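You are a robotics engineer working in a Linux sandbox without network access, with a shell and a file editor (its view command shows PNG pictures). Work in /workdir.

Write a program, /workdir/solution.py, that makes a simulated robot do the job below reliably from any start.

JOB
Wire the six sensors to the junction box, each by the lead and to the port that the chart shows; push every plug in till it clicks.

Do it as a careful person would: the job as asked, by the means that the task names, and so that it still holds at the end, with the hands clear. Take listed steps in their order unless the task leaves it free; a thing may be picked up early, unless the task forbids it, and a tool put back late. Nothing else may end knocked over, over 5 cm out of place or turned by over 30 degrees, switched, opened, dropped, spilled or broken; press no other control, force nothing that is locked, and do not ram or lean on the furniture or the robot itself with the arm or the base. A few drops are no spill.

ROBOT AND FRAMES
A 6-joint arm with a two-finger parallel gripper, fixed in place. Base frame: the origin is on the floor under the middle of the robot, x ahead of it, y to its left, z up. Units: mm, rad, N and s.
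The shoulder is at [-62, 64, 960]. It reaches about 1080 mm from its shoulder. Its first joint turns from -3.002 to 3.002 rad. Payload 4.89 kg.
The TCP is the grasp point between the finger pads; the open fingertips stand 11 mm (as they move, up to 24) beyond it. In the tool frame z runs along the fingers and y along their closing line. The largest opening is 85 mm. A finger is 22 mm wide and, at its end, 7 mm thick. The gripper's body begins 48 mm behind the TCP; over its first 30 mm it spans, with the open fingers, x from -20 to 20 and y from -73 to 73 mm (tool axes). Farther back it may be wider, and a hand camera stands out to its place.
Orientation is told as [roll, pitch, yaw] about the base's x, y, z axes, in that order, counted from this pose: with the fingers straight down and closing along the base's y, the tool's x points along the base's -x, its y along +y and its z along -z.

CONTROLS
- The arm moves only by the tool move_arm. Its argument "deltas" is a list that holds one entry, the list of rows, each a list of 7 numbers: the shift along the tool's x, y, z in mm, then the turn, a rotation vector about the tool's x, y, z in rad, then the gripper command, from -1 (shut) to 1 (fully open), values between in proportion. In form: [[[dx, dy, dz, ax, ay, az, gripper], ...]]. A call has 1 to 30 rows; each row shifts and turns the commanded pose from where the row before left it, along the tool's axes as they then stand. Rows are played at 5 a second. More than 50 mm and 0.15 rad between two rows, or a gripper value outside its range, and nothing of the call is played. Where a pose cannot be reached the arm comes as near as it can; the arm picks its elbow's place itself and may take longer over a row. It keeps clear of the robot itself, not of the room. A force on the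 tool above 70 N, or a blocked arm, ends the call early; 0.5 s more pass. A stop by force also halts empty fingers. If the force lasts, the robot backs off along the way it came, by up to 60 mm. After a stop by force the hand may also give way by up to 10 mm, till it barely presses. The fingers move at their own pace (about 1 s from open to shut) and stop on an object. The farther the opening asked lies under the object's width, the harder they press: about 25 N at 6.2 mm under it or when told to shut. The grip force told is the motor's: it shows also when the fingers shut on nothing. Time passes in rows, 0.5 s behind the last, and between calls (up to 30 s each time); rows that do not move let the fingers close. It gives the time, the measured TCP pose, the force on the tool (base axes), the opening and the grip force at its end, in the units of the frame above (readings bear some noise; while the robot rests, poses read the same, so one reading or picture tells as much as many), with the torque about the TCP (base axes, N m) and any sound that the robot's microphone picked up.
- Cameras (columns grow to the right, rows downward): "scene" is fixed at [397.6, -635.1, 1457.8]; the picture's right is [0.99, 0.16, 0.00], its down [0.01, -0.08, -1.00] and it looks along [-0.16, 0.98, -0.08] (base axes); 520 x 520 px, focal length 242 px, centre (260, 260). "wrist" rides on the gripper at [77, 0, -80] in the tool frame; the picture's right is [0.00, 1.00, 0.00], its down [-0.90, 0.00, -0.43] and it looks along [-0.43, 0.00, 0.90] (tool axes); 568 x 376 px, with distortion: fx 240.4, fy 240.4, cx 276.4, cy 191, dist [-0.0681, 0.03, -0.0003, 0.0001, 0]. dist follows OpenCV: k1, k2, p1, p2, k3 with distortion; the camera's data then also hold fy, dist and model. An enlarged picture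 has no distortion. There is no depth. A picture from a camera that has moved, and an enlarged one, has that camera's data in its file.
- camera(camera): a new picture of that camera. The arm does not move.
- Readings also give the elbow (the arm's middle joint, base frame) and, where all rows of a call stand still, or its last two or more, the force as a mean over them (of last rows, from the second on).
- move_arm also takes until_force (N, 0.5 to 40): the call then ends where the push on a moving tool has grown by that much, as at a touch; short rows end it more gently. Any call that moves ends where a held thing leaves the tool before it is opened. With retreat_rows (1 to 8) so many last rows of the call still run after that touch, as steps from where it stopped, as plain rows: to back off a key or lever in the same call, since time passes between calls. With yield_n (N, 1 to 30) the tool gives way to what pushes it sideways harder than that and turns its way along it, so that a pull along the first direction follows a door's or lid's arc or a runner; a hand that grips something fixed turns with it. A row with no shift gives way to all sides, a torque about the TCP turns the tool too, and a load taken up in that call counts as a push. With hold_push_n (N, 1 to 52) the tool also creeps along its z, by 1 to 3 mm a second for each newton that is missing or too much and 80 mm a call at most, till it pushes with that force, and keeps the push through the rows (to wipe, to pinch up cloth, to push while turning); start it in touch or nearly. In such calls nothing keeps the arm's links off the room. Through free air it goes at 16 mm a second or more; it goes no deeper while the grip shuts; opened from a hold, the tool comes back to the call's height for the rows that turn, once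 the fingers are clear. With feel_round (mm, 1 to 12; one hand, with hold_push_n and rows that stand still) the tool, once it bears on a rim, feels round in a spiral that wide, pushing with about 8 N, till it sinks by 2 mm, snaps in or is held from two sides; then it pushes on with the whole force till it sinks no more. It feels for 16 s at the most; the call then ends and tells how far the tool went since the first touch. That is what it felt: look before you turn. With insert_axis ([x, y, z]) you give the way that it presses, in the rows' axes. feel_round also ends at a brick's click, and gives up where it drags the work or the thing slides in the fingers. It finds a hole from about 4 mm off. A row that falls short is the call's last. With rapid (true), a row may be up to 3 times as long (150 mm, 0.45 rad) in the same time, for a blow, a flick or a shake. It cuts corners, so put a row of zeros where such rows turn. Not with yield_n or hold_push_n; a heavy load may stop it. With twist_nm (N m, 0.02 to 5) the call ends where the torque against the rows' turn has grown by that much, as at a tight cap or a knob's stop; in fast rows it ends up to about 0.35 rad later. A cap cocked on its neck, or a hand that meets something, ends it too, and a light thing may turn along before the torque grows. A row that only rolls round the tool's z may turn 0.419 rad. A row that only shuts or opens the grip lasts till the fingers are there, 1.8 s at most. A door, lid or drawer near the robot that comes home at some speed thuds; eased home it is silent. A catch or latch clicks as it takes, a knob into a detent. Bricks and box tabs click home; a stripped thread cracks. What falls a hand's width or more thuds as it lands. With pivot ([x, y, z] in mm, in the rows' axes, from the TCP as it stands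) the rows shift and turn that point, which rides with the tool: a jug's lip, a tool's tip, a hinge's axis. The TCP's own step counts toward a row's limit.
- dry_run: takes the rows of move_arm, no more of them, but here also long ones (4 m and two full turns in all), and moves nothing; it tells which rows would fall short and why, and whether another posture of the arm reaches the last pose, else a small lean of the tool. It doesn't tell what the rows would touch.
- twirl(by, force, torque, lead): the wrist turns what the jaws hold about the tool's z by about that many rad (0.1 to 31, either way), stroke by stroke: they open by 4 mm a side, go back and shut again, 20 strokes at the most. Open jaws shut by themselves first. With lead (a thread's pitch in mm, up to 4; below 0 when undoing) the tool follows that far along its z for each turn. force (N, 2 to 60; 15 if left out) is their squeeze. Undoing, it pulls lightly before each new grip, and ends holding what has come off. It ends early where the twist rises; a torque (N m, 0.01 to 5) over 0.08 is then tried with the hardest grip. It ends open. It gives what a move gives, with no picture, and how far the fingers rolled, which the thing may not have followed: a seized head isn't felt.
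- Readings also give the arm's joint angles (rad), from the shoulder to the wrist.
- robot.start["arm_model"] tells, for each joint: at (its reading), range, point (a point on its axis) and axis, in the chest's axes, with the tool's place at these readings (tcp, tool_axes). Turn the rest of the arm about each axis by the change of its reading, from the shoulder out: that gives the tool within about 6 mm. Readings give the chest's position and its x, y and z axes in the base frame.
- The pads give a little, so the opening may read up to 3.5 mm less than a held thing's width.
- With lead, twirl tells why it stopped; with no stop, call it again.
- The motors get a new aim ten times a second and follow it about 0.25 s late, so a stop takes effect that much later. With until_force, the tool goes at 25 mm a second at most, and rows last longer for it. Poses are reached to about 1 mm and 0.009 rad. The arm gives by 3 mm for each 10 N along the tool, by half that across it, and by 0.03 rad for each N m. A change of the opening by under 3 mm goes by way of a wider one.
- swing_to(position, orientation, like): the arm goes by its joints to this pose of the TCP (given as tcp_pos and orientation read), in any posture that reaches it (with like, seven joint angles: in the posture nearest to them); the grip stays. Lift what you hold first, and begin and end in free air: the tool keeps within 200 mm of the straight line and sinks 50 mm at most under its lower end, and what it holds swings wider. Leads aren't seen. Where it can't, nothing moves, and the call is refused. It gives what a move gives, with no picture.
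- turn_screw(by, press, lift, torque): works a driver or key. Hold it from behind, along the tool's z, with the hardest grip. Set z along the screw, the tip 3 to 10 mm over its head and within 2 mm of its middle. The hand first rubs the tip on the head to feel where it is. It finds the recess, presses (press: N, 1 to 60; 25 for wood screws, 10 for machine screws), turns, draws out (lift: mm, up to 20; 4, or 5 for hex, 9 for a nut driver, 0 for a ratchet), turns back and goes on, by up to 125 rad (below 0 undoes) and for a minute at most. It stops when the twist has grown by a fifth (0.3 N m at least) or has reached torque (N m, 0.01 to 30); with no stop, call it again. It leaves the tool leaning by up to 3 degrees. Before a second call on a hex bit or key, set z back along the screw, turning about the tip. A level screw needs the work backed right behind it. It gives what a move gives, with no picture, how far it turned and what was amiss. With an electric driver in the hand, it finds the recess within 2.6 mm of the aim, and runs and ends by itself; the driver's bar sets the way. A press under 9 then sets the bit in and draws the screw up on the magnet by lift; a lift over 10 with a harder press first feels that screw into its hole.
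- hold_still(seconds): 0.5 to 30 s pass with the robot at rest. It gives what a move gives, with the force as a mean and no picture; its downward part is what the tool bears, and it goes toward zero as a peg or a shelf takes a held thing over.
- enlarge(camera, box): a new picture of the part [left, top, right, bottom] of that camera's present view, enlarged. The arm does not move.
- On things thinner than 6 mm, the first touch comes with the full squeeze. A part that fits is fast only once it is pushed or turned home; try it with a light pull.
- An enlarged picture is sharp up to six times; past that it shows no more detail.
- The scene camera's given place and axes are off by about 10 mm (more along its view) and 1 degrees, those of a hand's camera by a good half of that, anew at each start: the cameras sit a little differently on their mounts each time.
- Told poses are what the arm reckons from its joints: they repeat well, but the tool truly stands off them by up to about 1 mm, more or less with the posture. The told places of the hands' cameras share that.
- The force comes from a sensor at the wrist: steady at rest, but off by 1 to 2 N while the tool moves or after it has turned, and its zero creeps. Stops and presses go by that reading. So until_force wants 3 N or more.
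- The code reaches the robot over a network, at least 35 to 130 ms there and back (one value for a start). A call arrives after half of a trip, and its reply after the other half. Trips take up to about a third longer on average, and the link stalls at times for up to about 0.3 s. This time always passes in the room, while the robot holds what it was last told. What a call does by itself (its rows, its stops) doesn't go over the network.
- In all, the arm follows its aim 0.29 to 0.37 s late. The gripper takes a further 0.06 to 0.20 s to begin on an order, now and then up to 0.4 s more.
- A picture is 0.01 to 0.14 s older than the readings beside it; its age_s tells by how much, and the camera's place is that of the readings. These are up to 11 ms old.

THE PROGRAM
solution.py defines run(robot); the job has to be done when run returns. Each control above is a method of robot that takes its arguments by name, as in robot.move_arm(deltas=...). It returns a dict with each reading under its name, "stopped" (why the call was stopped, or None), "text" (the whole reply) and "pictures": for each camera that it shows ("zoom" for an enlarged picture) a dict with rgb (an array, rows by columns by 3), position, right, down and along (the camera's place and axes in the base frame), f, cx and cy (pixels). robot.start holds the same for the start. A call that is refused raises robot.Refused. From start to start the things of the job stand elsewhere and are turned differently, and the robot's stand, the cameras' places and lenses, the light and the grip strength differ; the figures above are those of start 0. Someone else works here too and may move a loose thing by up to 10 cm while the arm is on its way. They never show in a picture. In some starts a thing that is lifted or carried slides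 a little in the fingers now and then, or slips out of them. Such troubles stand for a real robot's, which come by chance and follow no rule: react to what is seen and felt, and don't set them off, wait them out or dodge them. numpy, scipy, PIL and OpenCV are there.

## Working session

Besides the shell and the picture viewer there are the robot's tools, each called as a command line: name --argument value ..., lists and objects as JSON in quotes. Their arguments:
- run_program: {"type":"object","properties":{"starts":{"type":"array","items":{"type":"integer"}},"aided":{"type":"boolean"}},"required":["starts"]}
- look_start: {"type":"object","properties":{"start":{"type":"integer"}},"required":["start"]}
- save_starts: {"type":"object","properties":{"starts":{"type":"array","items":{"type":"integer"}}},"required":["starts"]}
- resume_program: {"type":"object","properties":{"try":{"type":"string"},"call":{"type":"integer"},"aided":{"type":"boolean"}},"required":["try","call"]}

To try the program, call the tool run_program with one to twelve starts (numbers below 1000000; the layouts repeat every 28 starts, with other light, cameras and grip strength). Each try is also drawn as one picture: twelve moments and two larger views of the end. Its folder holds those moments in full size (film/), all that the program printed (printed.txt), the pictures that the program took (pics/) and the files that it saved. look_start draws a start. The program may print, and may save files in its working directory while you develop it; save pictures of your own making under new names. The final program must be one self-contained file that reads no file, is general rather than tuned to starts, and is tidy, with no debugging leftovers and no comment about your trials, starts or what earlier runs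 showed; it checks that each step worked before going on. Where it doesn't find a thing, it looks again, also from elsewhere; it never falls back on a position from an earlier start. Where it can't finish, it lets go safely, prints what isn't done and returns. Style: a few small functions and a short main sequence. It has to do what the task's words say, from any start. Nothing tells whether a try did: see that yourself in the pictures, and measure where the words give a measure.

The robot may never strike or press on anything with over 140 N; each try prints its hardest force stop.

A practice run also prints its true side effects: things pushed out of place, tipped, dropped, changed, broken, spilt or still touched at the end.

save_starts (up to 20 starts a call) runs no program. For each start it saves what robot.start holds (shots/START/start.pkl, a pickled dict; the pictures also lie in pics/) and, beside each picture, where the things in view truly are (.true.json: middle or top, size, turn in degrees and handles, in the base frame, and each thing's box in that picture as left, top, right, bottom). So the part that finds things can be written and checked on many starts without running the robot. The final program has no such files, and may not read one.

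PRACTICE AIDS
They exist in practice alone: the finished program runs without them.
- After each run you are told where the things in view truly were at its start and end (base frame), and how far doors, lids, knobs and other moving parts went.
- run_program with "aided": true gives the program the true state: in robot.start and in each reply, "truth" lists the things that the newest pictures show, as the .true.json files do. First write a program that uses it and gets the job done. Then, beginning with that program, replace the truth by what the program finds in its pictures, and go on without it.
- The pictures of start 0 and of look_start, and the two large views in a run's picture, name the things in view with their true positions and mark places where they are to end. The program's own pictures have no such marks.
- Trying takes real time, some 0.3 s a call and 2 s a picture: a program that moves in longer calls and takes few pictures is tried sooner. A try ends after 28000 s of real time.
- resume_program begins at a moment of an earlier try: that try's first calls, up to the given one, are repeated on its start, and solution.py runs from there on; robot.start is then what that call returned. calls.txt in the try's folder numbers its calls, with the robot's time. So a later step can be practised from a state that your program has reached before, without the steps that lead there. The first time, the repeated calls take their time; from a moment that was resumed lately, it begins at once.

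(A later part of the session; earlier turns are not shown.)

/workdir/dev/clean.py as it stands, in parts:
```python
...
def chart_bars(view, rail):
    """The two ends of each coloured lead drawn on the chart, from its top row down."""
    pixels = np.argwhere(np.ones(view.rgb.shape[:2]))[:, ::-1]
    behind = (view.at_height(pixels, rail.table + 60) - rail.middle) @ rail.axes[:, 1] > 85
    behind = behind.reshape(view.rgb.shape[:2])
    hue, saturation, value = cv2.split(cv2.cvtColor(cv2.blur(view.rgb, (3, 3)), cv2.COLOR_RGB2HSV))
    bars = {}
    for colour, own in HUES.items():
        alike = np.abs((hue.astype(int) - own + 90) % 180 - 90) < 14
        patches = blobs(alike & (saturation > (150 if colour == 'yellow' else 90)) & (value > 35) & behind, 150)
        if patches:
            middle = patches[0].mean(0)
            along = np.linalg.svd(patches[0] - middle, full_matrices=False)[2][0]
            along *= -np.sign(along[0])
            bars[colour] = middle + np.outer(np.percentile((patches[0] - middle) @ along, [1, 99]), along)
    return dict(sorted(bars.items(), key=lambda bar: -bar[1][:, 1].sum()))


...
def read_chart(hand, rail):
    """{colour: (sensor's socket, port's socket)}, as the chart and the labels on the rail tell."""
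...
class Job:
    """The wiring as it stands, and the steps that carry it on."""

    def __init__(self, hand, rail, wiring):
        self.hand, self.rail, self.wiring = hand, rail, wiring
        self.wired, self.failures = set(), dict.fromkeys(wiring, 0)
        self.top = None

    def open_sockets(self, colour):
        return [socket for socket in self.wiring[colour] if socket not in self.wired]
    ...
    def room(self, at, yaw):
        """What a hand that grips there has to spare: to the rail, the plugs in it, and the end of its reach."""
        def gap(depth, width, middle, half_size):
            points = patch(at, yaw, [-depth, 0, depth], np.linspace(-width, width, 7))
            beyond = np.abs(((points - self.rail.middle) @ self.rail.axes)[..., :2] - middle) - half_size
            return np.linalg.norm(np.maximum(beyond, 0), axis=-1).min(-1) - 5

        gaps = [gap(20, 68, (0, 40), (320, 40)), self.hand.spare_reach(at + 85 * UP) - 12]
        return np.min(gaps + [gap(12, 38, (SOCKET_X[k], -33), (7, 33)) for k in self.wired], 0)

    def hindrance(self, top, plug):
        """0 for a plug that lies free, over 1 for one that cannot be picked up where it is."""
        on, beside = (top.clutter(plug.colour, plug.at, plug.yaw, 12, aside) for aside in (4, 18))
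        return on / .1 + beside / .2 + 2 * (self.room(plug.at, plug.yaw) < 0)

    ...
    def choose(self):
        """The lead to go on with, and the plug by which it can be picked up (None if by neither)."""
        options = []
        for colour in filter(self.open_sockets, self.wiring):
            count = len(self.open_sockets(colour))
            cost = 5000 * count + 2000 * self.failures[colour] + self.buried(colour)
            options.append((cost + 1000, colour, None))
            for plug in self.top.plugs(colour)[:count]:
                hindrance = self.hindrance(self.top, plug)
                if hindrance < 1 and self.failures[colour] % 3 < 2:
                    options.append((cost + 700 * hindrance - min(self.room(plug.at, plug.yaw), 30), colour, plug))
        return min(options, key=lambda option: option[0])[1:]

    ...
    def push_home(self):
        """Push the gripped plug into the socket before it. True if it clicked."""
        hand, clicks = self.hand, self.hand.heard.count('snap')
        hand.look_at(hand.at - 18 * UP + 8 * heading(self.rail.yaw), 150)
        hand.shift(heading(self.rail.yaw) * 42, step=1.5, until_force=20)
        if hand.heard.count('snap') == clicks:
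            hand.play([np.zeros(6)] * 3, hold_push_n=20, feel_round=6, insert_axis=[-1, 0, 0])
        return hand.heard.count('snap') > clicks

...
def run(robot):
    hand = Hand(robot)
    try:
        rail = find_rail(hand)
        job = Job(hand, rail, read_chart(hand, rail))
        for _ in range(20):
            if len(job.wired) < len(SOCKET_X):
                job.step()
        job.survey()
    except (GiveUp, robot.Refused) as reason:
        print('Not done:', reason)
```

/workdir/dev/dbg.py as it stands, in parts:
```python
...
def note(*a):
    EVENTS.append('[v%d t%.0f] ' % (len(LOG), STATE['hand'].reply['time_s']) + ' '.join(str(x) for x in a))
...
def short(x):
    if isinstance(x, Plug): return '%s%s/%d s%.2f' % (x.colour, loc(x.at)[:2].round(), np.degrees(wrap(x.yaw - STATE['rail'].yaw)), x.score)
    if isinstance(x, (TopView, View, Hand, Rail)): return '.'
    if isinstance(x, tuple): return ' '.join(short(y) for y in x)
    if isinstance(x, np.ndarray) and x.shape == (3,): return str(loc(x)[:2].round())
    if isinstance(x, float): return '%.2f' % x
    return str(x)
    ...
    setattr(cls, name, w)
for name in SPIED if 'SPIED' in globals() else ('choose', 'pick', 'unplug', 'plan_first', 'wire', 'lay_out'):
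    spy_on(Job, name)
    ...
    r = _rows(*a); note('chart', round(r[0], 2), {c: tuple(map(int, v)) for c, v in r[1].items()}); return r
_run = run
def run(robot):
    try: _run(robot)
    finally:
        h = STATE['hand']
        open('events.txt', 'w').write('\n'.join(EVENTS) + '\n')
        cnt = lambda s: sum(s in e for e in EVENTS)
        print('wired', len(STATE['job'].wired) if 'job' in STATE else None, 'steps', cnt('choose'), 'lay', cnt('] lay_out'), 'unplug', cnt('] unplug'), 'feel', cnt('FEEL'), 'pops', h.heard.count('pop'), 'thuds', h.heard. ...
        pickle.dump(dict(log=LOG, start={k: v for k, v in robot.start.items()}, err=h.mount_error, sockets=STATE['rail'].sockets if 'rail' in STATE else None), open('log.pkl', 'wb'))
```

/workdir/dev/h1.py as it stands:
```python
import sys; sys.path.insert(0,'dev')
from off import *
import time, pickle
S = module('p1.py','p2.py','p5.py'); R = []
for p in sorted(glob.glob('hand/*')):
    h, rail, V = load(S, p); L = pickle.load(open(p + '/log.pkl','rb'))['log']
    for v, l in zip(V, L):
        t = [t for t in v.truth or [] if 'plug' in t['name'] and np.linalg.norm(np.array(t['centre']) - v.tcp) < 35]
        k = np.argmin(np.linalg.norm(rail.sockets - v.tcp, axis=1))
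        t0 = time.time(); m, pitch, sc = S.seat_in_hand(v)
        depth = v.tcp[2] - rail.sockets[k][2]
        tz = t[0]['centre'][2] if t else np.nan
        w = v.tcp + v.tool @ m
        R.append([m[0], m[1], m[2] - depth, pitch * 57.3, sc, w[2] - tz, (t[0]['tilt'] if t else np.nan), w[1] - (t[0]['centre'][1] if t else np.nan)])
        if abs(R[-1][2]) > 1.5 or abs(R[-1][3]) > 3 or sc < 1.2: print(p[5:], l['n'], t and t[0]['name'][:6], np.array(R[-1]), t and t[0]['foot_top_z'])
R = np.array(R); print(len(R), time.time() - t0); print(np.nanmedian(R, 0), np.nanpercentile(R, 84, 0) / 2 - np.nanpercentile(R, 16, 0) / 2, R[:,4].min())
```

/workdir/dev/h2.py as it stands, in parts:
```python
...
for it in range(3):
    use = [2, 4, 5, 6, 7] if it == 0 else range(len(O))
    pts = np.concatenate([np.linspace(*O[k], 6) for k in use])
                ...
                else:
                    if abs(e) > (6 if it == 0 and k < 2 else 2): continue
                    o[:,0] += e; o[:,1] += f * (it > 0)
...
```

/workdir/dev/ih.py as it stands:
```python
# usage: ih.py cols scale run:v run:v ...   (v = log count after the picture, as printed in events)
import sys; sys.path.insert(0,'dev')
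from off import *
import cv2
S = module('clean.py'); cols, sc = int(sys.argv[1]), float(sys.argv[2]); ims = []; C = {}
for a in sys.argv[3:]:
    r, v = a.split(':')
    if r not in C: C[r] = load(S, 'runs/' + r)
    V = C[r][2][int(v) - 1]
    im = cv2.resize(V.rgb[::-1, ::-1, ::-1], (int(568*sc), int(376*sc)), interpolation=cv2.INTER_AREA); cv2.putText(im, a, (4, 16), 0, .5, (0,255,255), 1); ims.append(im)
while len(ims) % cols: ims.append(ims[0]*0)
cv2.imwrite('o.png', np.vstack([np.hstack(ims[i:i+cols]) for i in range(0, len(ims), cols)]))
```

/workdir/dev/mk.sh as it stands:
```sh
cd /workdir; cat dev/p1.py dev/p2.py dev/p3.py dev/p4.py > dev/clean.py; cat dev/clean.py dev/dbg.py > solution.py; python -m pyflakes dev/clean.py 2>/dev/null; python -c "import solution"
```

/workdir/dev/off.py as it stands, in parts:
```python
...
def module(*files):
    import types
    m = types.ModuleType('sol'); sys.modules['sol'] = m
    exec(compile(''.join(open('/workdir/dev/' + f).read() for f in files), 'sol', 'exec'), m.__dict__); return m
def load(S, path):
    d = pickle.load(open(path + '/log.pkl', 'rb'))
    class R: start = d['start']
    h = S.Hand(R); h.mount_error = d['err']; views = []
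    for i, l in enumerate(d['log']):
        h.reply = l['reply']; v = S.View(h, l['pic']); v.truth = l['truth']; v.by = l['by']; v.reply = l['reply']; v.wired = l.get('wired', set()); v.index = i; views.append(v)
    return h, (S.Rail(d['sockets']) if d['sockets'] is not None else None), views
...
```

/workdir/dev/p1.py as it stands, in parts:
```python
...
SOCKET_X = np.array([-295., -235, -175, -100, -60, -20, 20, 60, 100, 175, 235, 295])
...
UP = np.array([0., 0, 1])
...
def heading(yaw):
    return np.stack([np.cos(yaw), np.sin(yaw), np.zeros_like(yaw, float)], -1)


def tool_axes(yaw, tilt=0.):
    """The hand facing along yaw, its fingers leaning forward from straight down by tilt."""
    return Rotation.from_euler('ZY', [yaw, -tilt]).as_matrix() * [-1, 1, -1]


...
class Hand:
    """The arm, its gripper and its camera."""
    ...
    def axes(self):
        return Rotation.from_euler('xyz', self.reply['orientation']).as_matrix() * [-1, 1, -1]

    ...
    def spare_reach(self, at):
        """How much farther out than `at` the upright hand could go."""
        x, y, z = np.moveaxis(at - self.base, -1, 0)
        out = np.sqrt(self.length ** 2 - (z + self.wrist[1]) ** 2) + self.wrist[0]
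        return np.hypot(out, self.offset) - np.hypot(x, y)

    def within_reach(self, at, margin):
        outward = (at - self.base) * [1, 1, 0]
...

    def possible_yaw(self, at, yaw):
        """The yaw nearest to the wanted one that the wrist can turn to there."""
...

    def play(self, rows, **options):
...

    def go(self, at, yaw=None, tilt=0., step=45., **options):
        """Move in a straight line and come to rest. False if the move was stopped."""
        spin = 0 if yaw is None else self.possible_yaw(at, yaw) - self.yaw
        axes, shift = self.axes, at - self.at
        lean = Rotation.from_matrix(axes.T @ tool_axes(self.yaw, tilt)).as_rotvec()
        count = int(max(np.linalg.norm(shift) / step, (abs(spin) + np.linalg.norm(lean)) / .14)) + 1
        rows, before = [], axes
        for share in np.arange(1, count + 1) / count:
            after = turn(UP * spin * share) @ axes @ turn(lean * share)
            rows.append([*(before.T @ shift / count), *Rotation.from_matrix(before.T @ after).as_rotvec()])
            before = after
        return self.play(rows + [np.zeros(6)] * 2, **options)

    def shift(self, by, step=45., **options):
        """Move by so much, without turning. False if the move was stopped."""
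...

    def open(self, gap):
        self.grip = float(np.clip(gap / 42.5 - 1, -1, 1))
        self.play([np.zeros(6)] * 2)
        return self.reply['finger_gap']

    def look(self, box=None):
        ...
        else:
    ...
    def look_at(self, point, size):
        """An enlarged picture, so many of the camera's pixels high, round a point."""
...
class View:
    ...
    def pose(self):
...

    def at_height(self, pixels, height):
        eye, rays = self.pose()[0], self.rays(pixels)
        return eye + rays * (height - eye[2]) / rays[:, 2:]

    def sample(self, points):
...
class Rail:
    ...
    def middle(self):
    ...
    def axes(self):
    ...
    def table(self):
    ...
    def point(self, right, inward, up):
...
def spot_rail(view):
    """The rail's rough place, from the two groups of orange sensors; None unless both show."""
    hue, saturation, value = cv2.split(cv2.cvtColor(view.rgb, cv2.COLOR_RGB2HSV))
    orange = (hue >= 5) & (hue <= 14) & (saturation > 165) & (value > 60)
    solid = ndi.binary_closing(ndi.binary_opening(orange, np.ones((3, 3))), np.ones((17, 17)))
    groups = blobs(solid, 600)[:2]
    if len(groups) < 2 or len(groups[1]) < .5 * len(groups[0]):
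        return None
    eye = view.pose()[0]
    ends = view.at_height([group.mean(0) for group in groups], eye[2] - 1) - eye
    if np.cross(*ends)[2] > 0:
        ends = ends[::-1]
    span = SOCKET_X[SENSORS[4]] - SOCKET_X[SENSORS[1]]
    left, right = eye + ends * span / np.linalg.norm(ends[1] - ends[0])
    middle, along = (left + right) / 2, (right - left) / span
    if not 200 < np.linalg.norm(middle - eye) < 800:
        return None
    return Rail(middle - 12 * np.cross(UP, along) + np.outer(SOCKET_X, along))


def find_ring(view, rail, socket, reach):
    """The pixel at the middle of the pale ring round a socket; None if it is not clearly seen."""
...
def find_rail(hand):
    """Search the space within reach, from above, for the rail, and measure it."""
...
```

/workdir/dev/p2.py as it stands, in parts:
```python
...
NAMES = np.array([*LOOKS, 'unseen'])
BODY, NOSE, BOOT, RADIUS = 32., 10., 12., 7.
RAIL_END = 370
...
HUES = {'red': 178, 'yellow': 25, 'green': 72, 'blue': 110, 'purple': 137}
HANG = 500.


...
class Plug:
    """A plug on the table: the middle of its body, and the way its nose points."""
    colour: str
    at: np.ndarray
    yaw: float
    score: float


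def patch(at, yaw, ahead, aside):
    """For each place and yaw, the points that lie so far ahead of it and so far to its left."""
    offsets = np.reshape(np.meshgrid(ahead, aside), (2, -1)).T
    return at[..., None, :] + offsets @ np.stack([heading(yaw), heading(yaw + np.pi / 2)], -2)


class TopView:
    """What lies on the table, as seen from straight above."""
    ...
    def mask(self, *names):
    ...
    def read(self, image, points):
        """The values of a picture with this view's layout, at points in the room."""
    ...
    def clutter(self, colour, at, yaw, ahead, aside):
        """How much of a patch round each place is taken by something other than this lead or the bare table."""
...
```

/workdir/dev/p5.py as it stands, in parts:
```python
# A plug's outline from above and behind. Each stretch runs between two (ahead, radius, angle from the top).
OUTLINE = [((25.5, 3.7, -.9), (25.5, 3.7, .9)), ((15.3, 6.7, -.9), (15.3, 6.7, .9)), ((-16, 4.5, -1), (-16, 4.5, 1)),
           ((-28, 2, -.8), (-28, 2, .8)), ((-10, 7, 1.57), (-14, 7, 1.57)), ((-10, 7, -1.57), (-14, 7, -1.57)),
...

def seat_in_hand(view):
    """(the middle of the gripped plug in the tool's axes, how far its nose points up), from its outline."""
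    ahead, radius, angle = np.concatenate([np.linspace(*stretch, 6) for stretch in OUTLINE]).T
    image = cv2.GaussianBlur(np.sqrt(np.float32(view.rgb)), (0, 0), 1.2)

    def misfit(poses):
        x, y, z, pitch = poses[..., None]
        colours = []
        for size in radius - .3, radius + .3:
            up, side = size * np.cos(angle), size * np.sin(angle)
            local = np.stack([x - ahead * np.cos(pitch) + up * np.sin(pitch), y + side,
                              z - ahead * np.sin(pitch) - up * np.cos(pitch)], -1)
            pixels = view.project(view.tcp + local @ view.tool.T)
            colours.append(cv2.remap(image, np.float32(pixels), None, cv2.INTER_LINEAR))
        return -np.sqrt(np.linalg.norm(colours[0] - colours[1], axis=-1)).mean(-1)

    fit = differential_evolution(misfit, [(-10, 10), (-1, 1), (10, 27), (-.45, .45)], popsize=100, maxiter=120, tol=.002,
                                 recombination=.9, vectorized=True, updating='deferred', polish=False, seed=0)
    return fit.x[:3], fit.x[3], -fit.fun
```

```bash
cd /workdir && python - <<'E'
import re
s = open('dev/p5.py').read()
a = s.index('OUTLINE ='); b = s.index('\n\n\ndef seat')
s = s[:a] + """OUTLINE = [((26.5, 3.7, -.9), (26.5, 3.7, .9)), ((17.1, 6.9, -.9), (17.1, 6.9, .9)), ((-17.4, 4.6, -1), (-17.4, 4.6, 1)),
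           ((-27.5, 2.3, -.8), (-27.5, 2.3, .8)), ((-11, 6.95, 1.57), (-15, 6.95, 1.57)), ((-11, 6.95, -1.57), (-15, 6.95, -1.57)),
           ((-21, 3.96, 1.57), (-27, 2.93, 1.57)), ((-21, 3.96, -1.57), (-27, 2.93, -1.57)),
           ((-16.1, 6.9, 1.8), (-16.1, 6.9, 2.2)), ((-16.1, 6.9, -1.8), (-16.1, 6.9, -2.2))]""" + s[b:]
s = s.replace("(-1, 1), (10, 27)", "(-2.5, 2.5), (10, 27)")
open('dev/p5.py','w').write(s)
s = open('dev/h2.py').read()
s = s.replace("(6 if it == 0 and k < 2 else 2)", "(3 if it == 0 and k < 1 else 1)").replace("[2, 4, 5, 6, 7] if it == 0 else ", "")
open('dev/h2.py','w').write(s)
s = open('dev/h1.py').read()
s = s.replace("if abs(R[-1][2]) > 1.5 or abs(R[-1][3]) > 3 or sc < 1.2:", "if abs(R[-1][5]) > 1.3 or abs(R[-1][3]) > 3 or abs(R[-1][6] - 90) > 2 or sc < 1.2:")
open('dev/h1.py','w').write(s)
E
python dev/h2.py | sed 's/\(\.[0-9][0-9]\)[0-9]*/\1/g'; python dev/h1.py
```

```text
35
0 1.1 [[28.09, 2.10, -0.9], [28.09, 2.10, 0.9]]
1 1.43 [[16.99, 7.0, -0.9], [16.99, 7.0, 0.9]]
2 1.9 [[-17.40, 4.69, -1.0], [-17.40, 4.69, 1.0]]
3 1.89 [[-27.50, 2.39, -0.8], [-27.50, 2.39, 0.8]]
4 1.8 [[-11.0, 6.95, 1.57], [-15.0, 6.95, 1.57]]
5 1.84 [[-11.0, 6.95, -1.57], [-15.0, 6.95, -1.57]]
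6 2.78 [[-21.0, 3.95, 1.57], [-27.0, 3.02, 1.57]]
7 2.91 [[-21.0, 3.91, -1.57], [-27.0, 2.98, -1.57]]
8 1.67 [[-16.30, 6.8, 1.8], [-16.30, 6.8, 2.2]]
9 1.7 [[-16.20, 6.9, -1.8], [-16.20, 6.9, -2.2]]
[ 1.43  0.56 18.85  0.  ] [0.7  0.38 1.73 0.  ]
009_start0 18 yellow [ 0.85  1.   -1.17 -0.99  1.97  1.95 90.    0.04] [778.0, 792.0]
009_start0 24 yellow [ 1.54  1.07 -0.35 -0.23  1.97  1.44 90.    0.43] [776.0, 794.0]
009_start0 30 purple [ 1.96  0.96 -0.27 -0.52  1.88  1.34 90.    1.29] [777.0, 792.0]
009_start0 36 purple [ 1.81  0.93 -1.09 -0.38  1.78  1.32 90.   -0.07] [778.0, 793.0]
009_start0 42 white  [ 2.97  1.   -1.19 -1.    1.92  2.42 90.    0.08] [776.0, 794.0]
009_start0 48 white  [ 2.15  1.   -2.25 -1.35  1.96  2.18 90.    0.58] [777.0, 794.0]
009_start0 60 blue s [ 2.81  1.28 -2.22 -1.85  1.68  2.33 89.    0.17] [778.0, 794.0]
009_start0 66 green  [ 2.35  0.99 -1.5  -0.77  1.82  1.61 90.   -0.31] [779.0, 793.0]
009_start0 72 green  [ 1.56  0.95 -0.58 -0.27  1.96  1.58 90.    1.33] [776.0, 794.0]
009_start0 82 red se [ 1.26  0.98 -2.18  4.76  1.92  0.9  95.    0.1 ] [777.0, 796.0]
010_start0 18 purple [ 2.4   1.22 -0.28 -0.99  1.9   1.3  90.    0.71] [777.0, 792.0]
010_start0 30 white  [ 1.85  1.26 -0.86 -1.32  2.01  1.75 90.    0.2 ] [776.0, 794.0]
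010_start0 36 white  [ 2.02  1.35 -0.12  2.01  1.91  2.28 93.   -0.01] [775.0, 794.0]
010_start0 42 yellow [ 2.55  1.22 -0.67 -0.9   1.88  1.37 90.   -0.34] [778.0, 792.0]
010_start0 48 yellow [ 2.21  1.33 -0.47  1.01  1.92  1.48 92.    0.34] [777.0, 794.0]
010_start0 54 green  [ 1.48  1.21  0.43 -0.42  1.95  1.52 90.    0.58] [777.0, 792.0]
010_start0 60 green  [ 1.57  1.21 -0.64 -0.27  1.83  1.63 90.    0.18] [777.0, 793.0]
010_start0 71 blue s [ 0.4   1.25  0.04 -0.48  1.86  1.97 90.    0.3 ] [777.0, 792.0]
010_start0 77 blue s [ 8.46  1.23 -4.49  2.77  2.08  1.22 94.    0.25] [779.0, 799.0]
010_start0 82 blue s [ 0.08  1.25  0.71 -0.73  1.85  1.3  90.    0.99] [777.0, 791.0]
010_start0 88 blue s [ 3.7   1.19 -2.26 -6.28  2.04  1.   84.    0.59] [775.0, 798.0]
010_start0 99 red se [ 2.35  1.23 -0.31 -1.92  1.9   1.35 88.    0.13] [776.0, 794.0]
010_start0 105 red se [-0.6   1.24 -1.01 -1.62  1.94  1.69 89.   -0.38] [777.0, 794.0]
010_start1 36 white  [ 2.72  0.35 -0.6  -1.42  2.    1.56 89.   -0.53] [775.0, 793.0]
010_start1 42 yellow [ 2.07  0.44 -1.4   3.53  1.88  0.41 94.   -0.2 ] [777.0, 795.0]
010_start1 54 green  [ 1.81  0.41 -1.09  3.12  1.9   0.83 94.   -0.52] [776.0, 794.0]
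010_start1 66 blue s [ 4.68  0.51 -0.06 -4.47  1.93  0.13 86.    0.26] [774.0, 796.0]
010_start1 95 blue s [ 7.79  0.34 -5.89  7.28  1.96  0.73 99.    0.5 ] [776.0, 803.0]
010_start11 66 red se [  2.5    0.62  -0.1    9.95   1.7   -0.22 101.    -0.26] [773.0, 797.0]
010_start11 77 [] [ 3.28  0.62 -2.37 -9.74  1.79   nan   nan   nan] []
79 0.1725904941558838
[ 1.95  0.62 -0.67 -0.77  1.9   0.83 90.    0.01] [0.61 0.57 0.79 0.76 0.09 0.78 0.5  0.41] 1.6835857629776
```

```bash
cd /workdir
python - <<'E'
s = open('dev/p1.py').read()
s = s.replace('''def tool_axes(yaw, tilt=0.):
    """The hand facing along yaw, its fingers leaning forward from straight down by tilt."""
    return Rotation.from_euler('ZY', [yaw, -tilt]).as_matrix() * [-1, 1, -1]''', '''def tool_axes(yaw, tilt=0., roll=0.):
    """The hand facing along yaw, its fingers pointing forward by tilt and to the right by roll."""
    return Rotation.from_euler('ZXY', [yaw, -roll, -tilt]).as_matrix() * [-1, 1, -1]''')
s = s.replace("def go(self, at, yaw=None, tilt=0., step=45., **options):", "def go(self, at, yaw, tilt=0., roll=0., step=45., **options):")
s = s.replace("spin = 0 if yaw is None else self.possible_yaw(at, yaw) - self.yaw", "spin = self.possible_yaw(at, yaw) - self.yaw")
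s = s.replace("tool_axes(self.yaw, tilt))", "tool_axes(self.yaw, tilt, roll))")
s = s.replace('''    def at_height(self, pixels, height):
        eye, rays = self.pose()[0], self.rays(pixels)
        return eye + rays * (height - eye[2]) / rays[:, 2:]
''', '''    def on_plane(self, pixels, point, normal=UP):
        eye, rays = self.pose()[0], self.rays(pixels)
        return eye + rays * ((point - eye) @ normal / (rays @ normal))[:, None]
''').replace("view.at_height([group.mean(0) for group in groups], eye[2] - 1)", "view.on_plane([group.mean(0) for group in groups], eye - UP)")
open('dev/p1.py','w').write(s)
s = open('dev/p3.py').read()
s = s.replace("view.at_height(pixels, rail.table + 60)", "view.on_plane(pixels, rail.point(0, 0, 15))")
open('dev/p3.py','w').write(s)
s = open('dev/p2.py').read()
s = s.replace("HANG = 500.\n", "HANG = 480.\n").replace("BODY, NOSE, BOOT, RADIUS = 32., 10., 12., 7.", "RADIUS = 7.")
open('dev/p2.py','w').write(s)
s = open('dev/p5.py').read()
a = s.index('OUTLINE ='); b = s.index('\n\n\ndef seat')
s = s[:a] + """OUTLINE = [((17, 7, -.9), (17, 7, .9)), ((-17.4, 4.7, -1), (-17.4, 4.7, 1)), ((-27.5, 2.4, -.8), (-27.5, 2.4, .8))] + [
    ((ahead, radius, side * angle), (to_ahead, to_radius, side * to_angle)) for side in (-1, 1)
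    for ahead, radius, angle, to_ahead, to_radius, to_angle in
    [(-11, 6.95, 1.57, -15, 6.95, 1.57), (-16.2, 6.85, 1.8, -16.2, 6.85, 2.2), (-21, 3.95, 1.57, -27, 3, 1.57)]]""" + s[b:]
s = s.replace("[(-10, 10), (-2.5", "[(-12, 10), (-2.5")
open('dev/p5.py','w').write(s)
E
python dev/h1.py | tail -12
cat > dev/p4.py <<'E'


class Job:
    """The wiring as it stands, and the steps that carry it on."""

    def __init__(self, hand, rail, wiring):
        self.hand, self.rail, self.wiring, self.inward = hand, rail, wiring, heading(rail.yaw)
        self.wired, self.outcomes = set(), {colour: [] for colour in wiring}
        self.top, self.chance = None, np.random.default_rng(0)

    def open_sockets(self, colour):
        return [socket for socket in self.wiring[colour] if socket not in self.wired]

    def survey(self):
        hand, rail, views = self.hand, self.rail, []
        for right in sorted((-280, 240), key=lambda x: np.linalg.norm(rail.point(x, 0, 0) - hand.at)):
            hand.go(hand.within_reach(rail.point(right, -130, 280), 10), rail.yaw)
            views += [hand.look([0, 0, 300, 228]), hand.look([268, 0, 568, 228])]
        self.top = TopView(views, rail, rail.point(0, -120, 0), (640, 220), 1.4)

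    def room(self, at, yaw):
        """What a hand that grips there has to spare: to the rail, the plugs in it, and the end of its reach."""
        def gap(depth, width, middle, half_size):
            points = patch(at, yaw, [-depth, 0, depth], np.linspace(-width, width, 7))
            beyond = np.abs(((points - self.rail.middle) @ self.rail.axes)[..., :2] - middle) - half_size
            return np.linalg.norm(np.maximum(beyond, 0), axis=-1).min(-1) - 5

        gaps = [gap(20, 68, (0, 40), (320, 40)), self.hand.spare_reach(at + 85 * UP) - 12]
        return np.min(gaps + [gap(12, 38, (SOCKET_X[k], -33), (7, 33)) for k in self.wired], 0)

    def hindrance(self, top, plug):
        """0 for a plug that lies free, over 1 for one that cannot be picked up where it is."""
        on, beside = (top.clutter(plug.colour, plug.grip, plug.yaw, 12, aside) for aside in (4, 18))
        return on / .1 + beside / .2 + 2 * (self.room(plug.grip, plug.yaw) < 0)

    def covered(self, colour, by):
        """The area of a loose lead that another will hang over once that is wired."""
        right, inward, _ = self.top.local
        first, second = SOCKET_X[list(self.wiring[by])]
        loop = np.abs(right - (first + second) / 2) < abs(first - second) / 2 * (1 + inward / 300) + 30
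        return (self.top.mask(colour) & loop & (inward > -240)).sum() * self.top.pitch ** 2

    def free_spot(self, colour, allowed):
        """(how free, where) for the best of the allowed places to lay down a plug."""
        top = self.top
        right, inward, _ = top.local
        space = ndi.distance_transform_edt(top.mask(colour, 'table')) * top.pitch
        merit = ndi.gaussian_filter(np.minimum(space, 45), 15 / top.pitch) - np.abs(inward + 160) / 12
        merit += len(self.outcomes[colour]) * np.sin(right / 50 + self.chance.uniform(0, 2 * np.pi))
        merit -= 1000 * ~allowed + 2000 * ((inward > -110) | (inward < -215) | (np.abs(right) > 460))
        best = np.unravel_index(merit.argmax(), merit.shape)
        return merit[best], top.points[best]

    def plan_first(self, colour, side):
        """(merit, socket, spot): where a lead's first plug goes, and where its other end is to wait.

        A lead keeps its bend, and curls unless the plug on its right side (side > 0) goes into the right socket.
        """
        plans, reached = [], self.hand.spare_reach(self.top.points + HANG * UP) > -30
        for socket, second in self.wiring[colour], self.wiring[colour][::-1]:
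            way = np.sign(second - socket)
            beyond = (self.top.local[0] - SOCKET_X[socket]) * way
            merit, spot = self.free_spot(colour, reached & (beyond > 150) & (beyond < 320))
            plans.append((merit - 8 * side * way, socket, spot))
        return max(plans, key=lambda plan: plan[0])

    def choose(self):
        """The lead to go on with, and the plug by which it can be picked up (None if by neither)."""
        options, loose = [], list(filter(self.open_sockets, self.wiring))
        for colour in loose:
            count, outcomes = len(self.open_sockets(colour)), self.outcomes[colour]
            cost = 20000 * count + 1500 * len(outcomes)
            cost += sum(self.covered(other, colour) - self.covered(colour, other) for other in loose)
            options.append((cost + 3000, colour, None))
            plugs = self.top.plugs(colour)[:count]
            for plug, other in zip(plugs, plugs[::-1]):
                plug.side = np.sign(np.cross(heading(plug.yaw), other.at - plug.at)[2])
                hindrance = self.hindrance(self.top, plug)
                if hindrance < 1 and outcomes[-2:] != [False, False]:
                    merit = np.clip(self.plan_first(colour, plug.side)[0], 0, 50)
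                    options.append((cost + 1200 * hindrance + 30 * (50 - merit), colour, plug))
        return min(options, key=lambda option: option[0])[1:]

    def hover(self, at, yaw):
        """Bring the narrowly opened hand above a place on the table."""
        self.hand.open(24)
        self.hand.go(self.hand.within_reach(at + 125 * UP, 5), yaw)
        self.hand.go(at + 83 * UP, yaw)

    def pick(self, plug):
        """Look closely at a plug on the table and grip it. True if it is held."""
        hand = self.hand
        self.hover(plug.grip, plug.yaw)
        near = TopView([hand.look([120, 20, 440, 228])], self.rail, plug.at, (70, 70), .5)
        seen = [other for other in near.plugs(plug.colour) if np.linalg.norm(other.at - plug.at) < 15]
        if not seen or self.hindrance(near, seen[0]) > 1.2:
            return False
        plug = seen[0]
        depth = 18 if self.hindrance(near, plug) < .1 else 22
        hand.go(plug.grip + 50 * UP, plug.yaw)
        hand.go(plug.grip + depth * UP, plug.yaw, step=3, until_force=5)
        return hand.at[2] - plug.at[2] < 24.5 and 12 < hand.open(0) < 15

    def present(self, place, seat=(-2, 0, 18), pitch=0., **options):
        """Bring a plug that sits so in the hand to a place, pointing inward. The hand leans to gain reach."""
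        roll = np.clip((25 - self.hand.spare_reach(place + 30 * self.inward)) / 170, 0, .45)
        at = place - tool_axes(self.rail.yaw, -pitch, roll) @ seat
        return self.hand.go(at, self.rail.yaw, -pitch, roll, **options)

    def grip_wired(self, socket):
        """Grip the plug that is in a socket. True if the fingers found it."""
        place = self.rail.sockets[socket] - 20 * self.inward
        self.hand.open(26)
        self.present(place + 75 * UP)
        self.present(place, step=5, until_force=6)
        return self.hand.open(0) > 12

    def unplug(self, socket):
        """Draw a plug out again, to lay its lead anew. True if it is held."""
        self.wired.discard(socket)
        return self.grip_wired(socket) and self.hand.shift(-50 * self.inward, step=3, until_force=25)

    def carry(self, places):
        """Take the gripped plug through these places. False if it is lost or its lead is caught."""
        hand = self.hand
        return hand.shift(70 * UP, until_force=8) and all(
            hand.go(hand.within_reach(at, 5), self.rail.yaw, until_force=8) and hand.reply['finger_gap'] > 11
            for at in places)

    def aim(self, socket):
        """Line the plug up with the socket as the camera shows them both. False if it sits badly in the hand."""
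        hand, target = self.hand, self.rail.sockets[socket]
        if not self.present(target - 48 * self.inward, until_force=8):
            return False
        view = hand.look_at(hand.at + hand.axes @ [-8, 0, 18], 150)
        seat, pitch, clearness = seat_in_hand(view)
        if clearness < 1.4 or pitch < -.35 or seat[0] + 35 * max(pitch, 0) > 4:
            return False
        ring = find_ring(view, self.rail, target, 4)
        if ring is not None:
            target = view.on_plane(ring, target, self.inward)[0]
        return all(self.present(target - gap * self.inward, seat, pitch, until_force=8) for gap in (40, 34))

    def push_home(self):
        """Push the gripped plug into the socket before it. True if it clicked."""
        hand, clicks = self.hand, self.hand.heard.count('snap')
        hand.shift(24 * self.inward, step=1.5, until_force=20)
        if hand.heard.count('snap') == clicks:
            hand.play([np.zeros(6)] * 3, hold_push_n=20, feel_round=4, insert_axis=list(self.inward @ hand.axes))
        return hand.heard.count('snap') > clicks

    def lay_down(self, colour):
        """Put the gripped plug on a free place near by."""
        hand, rail, top = self.hand, self.rail, self.top
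        hand.shift(self.inward * min(0, (rail.middle - hand.at) @ self.inward - 70), until_force=25)
        near = np.linalg.norm((top.points - hand.at)[..., :2], axis=-1) < 170
        safe = (top.local[1] > -150) | (len(self.open_sockets(colour)) < 2)
        _, spot = self.free_spot(colour, near & safe & (self.room(top.points, rail.yaw) > 10))
        hand.go(spot + 70 * UP, rail.yaw, until_force=10)
        hand.go(np.r_[hand.at[:2], spot[2] + 24], rail.yaw, until_force=6)

    def wire(self, colour, side):
        """Take the gripped plug to an open socket of its lead and push it in. True if it is in.

        By its first plug a lead is lifted clear of the others, and its hanging end is set down on a free spot.
        """
        sockets = self.open_sockets(colour)
        _, socket, spot = self.plan_first(colour, side) if len(sockets) == 2 else (0, sockets[0], None)
        way = [self.rail.sockets[socket] - 110 * self.inward + 55 * UP]
        if spot is not None:
            high = spot + 70 * self.inward + HANG * UP
            way = [high + (way[0] - high) * [out, out, down] for out, down in ((0, 0), (0, .2), (.4, .35), (.75, .6), (1, 1))]
        if self.carry(way) and self.aim(socket) and self.push_home():
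            self.wired.add(socket)
        elif self.hand.reply['finger_gap'] > 11:
            self.lay_down(colour)
        return socket in self.wired

    def cable_hold(self, colour, near):
        """(place, yaw) to grip a lead by its bare cable, not far from `near`; None if there is no such place."""
        top = self.top
        points = top.points[top.mask(colour)][::3]
        at, yaw = np.repeat(points, 12, 0), np.tile(self.rail.yaw + np.linspace(-1.45, 1.45, 12), len(points))
        cable = top.read(top.mask(colour), patch(at, yaw, np.linspace(-12, 12, 9), 0)).mean(-1)
        bare = top.read(top.mask('table'), patch(at, yaw, np.linspace(-14, 14, 8), [-15, -11, -7, 7, 11, 15])).mean(-1)
        merit = np.where(self.room(at, yaw) > 0, cable + 3 * bare, 0)
        if not merit.size or merit.max() < 3.2:
            return None
        best = np.argmax(merit - np.abs(np.linalg.norm(at - near, axis=1) - 60) / 500)
        return at[best], yaw[best]

    def drag(self, colour):
        """Pull a loose lead over the table by its cable, till a plug lies free. True if it was pulled."""
        hand, top = self.hand, self.top
        ends = [plug.at for plug in top.plugs(colour)[:2]] or [self.rail.point(0, -400, 0)]
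        end = max(ends, key=hand.spare_reach)
        hold = self.cable_hold(colour, end)
        if hold is None:
            return False
        at, yaw = hold
        pull, length = top.points - end, np.linalg.norm(at - end)
        distance = np.linalg.norm(pull, axis=-1) + 1e-6
        goals = top.points + pull * (length / distance)[..., None]
        right, inward, _ = np.moveaxis((goals - self.rail.middle) @ self.rail.axes, -1, 0)
        _, spot = self.free_spot(colour, (distance > 60) & (distance < 280) & (pull @ (at - end) > .2 * distance * length)
                                 & (inward > -240) & (inward < -90) & (np.abs(right) < 520)
                                 & (hand.spare_reach(top.points) > 60) & (hand.spare_reach(goals) > 20))
        self.hover(at, yaw)
        hand.go(at + 16 * UP, yaw, step=3, until_force=4)
        if not 1 < hand.open(0) < 6:
            return False
        hand.shift(20 * UP, until_force=6)
        hand.shift(goals[(top.points == spot).all(-1)][0] - at, until_force=5)
        hand.shift(-14 * UP, until_force=5)
        return True

    def let_go(self):
        self.hand.open(26)
        self.hand.shift(-70 * self.hand.axes[:, 2])

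    def advance(self):
        """Get one more plug in, or else make that possible."""
        self.survey()
        colour, plug = self.choose()
        plugged = set(self.wiring[colour]) & self.wired
        if plug:
            worked = self.pick(plug) and self.wire(colour, plug.side)
        elif plugged:
            worked = self.unplug(*plugged) and self.wire(colour, 0)
        else:
            worked = self.drag(colour)
        self.outcomes[colour].append(bool(worked) if plug else None)
        self.let_go()

    def press_all(self):
        """Press each plug home once more, and take note of any that is gone."""
        for socket in sorted(self.wired):
            if self.grip_wired(socket):
                self.hand.shift(9 * self.inward, step=1, until_force=18)
            else:
                self.wired.discard(socket)
            self.let_go()


def run(robot):
    hand = Hand(robot)
    try:
        rail = find_rail(hand)
        job = Job(hand, rail, read_chart(hand, rail))
        for _ in range(26):
            job.advance()
            if len(job.wired) == len(SOCKET_X):
                job.press_all()
            if len(job.wired) == len(SOCKET_X):
                break
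        job.survey()
    except (GiveUp, robot.Refused) as reason:
        print('Not done:', reason)
E
python - <<'E'
s = open('/workdir/dev/p2.py').read()
s = s.replace("""    score: float

""", """    score: float
    side: int = 0

    @property
    def grip(self):
        return self.at - 3.5 * heading(self.yaw)

""")
open('/workdir/dev/p2.py','w').write(s)
s = open('/workdir/dev/dbg.py').read()
s = s.replace("('choose', 'pick', 'unplug', 'plan_first', 'wire', 'lay_out')", "('choose', 'pick', 'unplug', 'wire', 'drag', 'aim', 'grip_wired')")
s = s.replace("'lay', cnt('] lay_out')", "'drag', cnt('] drag'), 'fail', cnt('-> False')")
s = s.replace("_run = run\n", """_seat = seat_in_hand
def seat_in_hand(v):
    r = _seat(v); note('seat', r[0], 'pitch %.0f clear %.2f' % (np.degrees(r[1]), r[2])); return r
_carry = Job.carry
def _carry2(self, places):
    if len(places) > 1: note('plan', short(places[0] - 70 * self.inward))
    return _carry(self, places)
Job.carry = _carry2
_run = run
""")
s = s.replace("'%s%s/%d s%.2f' % (x.colour,", "'%s%s/%d s%.2f' % ('%+d' % x.side,")
open('/workdir/dev/dbg.py','w').write(s)
E
sed -i 's/dev\/p3.py dev\/p4.py/dev\/p3.py dev\/p5.py dev\/p4.py/' dev/mk.sh; sh dev/mk.sh
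cat > dev/c3.py <<'E'
import sys; sys.path.insert(0,'dev')
from off import *
import time
S = module('clean.py')
W = {'red': (0, 5), 'yellow': (1, 3), 'blue': (2, 6), 'green': (9, 4), 'white': (10, 8), 'purple': (11, 7)}
for p in ['runs/008_start0','runs/008_start11','runs/008_start12']:
    h, rail, V = load(S, p)
    loc = lambda p: ((p - rail.middle) @ rail.axes)[:2].round()
    t=time.time()
    job = S.Job(h, rail, W)
    job.top = S.TopView(V[12:16], rail, rail.point(0,-120,0), (640,220), 1.4)
    c, pl = job.choose(); print(c, pl and (loc(pl.at), pl.side), time.time()-t)
    t = time.time(); job.room(job.top.points, rail.yaw); print(time.time()-t)
    h.go = lambda at, *a, **k: True; h.open = lambda g: 3
    h.shift = lambda by, **k: abs(by[2]) < 1 and print('   drag', (by @ rail.axes).round())
    for c in W: print(' ', c, loc(job.cable_hold(c, max([p.at for p in job.top.plugs(c)[:2]], key=h.spare_reach))[0]), end=''); job.drag(c)
E
python dev/c3.py
```

```text
010_start0 77 blue s [ 8.46  1.22 -4.35  2.77  2.17  1.09 94.    0.25] [779.0, 799.0]
010_start0 88 blue s [ 3.53  1.19 -1.97 -5.89  2.15  0.71 84.    0.77] [775.0, 798.0]
010_start0 105 red se [-0.87  1.21 -0.71 -1.06  2.02  1.38 89.   -0.11] [777.0, 794.0]
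010_start1 36 white  [ 2.6   0.35 -0.44 -1.15  2.08  1.4  89.   -0.42] [775.0, 793.0]
010_start1 42 yellow [ 1.88  0.43 -1.18  4.04  2.01  0.19 94.   -0.02] [777.0, 795.0]
010_start1 54 green  [ 1.7   0.41 -0.86  3.32  1.97  0.6  94.   -0.4 ] [776.0, 794.0]
010_start1 66 blue s [ 4.33  0.56  0.37 -3.59  2.03 -0.3  86.    0.61] [774.0, 796.0]
010_start1 95 blue s [ 7.6   0.38 -5.5   7.36  2.03  0.34 99.    0.69] [776.0, 803.0]
010_start11 66 red se [  2.46   0.62   0.1    9.73   1.77  -0.41 101.    -0.22] [773.0, 797.0]
010_start11 77 [] [ 3.07  0.62 -2.08 -9.33  1.87   nan   nan   nan] []
79 0.15525031089782715
[ 1.71  0.59 -0.44 -0.28  1.99  0.51 90.    0.26] [0.62 0.57 0.79 0.77 0.1  0.73 0.5  0.41] 1.7552825212478638
yellow (array([  63., -119.]), np.float64(1.0)) 1.6598033905029297
0.6716084480285645
  red [ 441. -164.]   drag [-75. -66.   0.]
  yellow [   5. -137.]   drag [-176.  -36.    0.]
  blue [-298. -193.]   drag [-221.  -18.    0.]
  green [-363.  -91.]   drag [203. -17.   0.]
  white [  42. -263.]   drag [120. 102.   0.]
  purple [ 194. -148.]   drag [ 90. -31.   0.]
yellow (array([ 77., -91.]), np.float64(1.0)) 1.921201229095459
0.7552530765533447
  red [ 409. -207.]   drag [-235.   24.    0.]
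  yellow [  26. -112.]   drag [-185.  -82.    0.]
  blue [-245. -255.]   drag [-263.  114.    0.]
  green [-270.  -84.]   drag [ -43. -122.    0.]
  white [  33. -137.]   drag [167. -44.   0.]
  purple [ 250. -123.]   drag [ -48. -117.    0.]
yellow (array([  32., -148.]), np.float64(1.0)) 2.128298044204712
0.6746997833251953
  red [ 325. -255.]   drag [-255.  122.    0.]
  yellow [ -24. -157.]   drag [-130.   -8.    0.]
  blue [-277. -256.]   drag [-241.  114.    0.]
  green [-342.  -59.]   drag [   8. -143.    0.]
  white [  89. -264.]   drag [ 92. 144.   0.]
  purple [ 290. -109.]   drag [100. -48.   0.]
```

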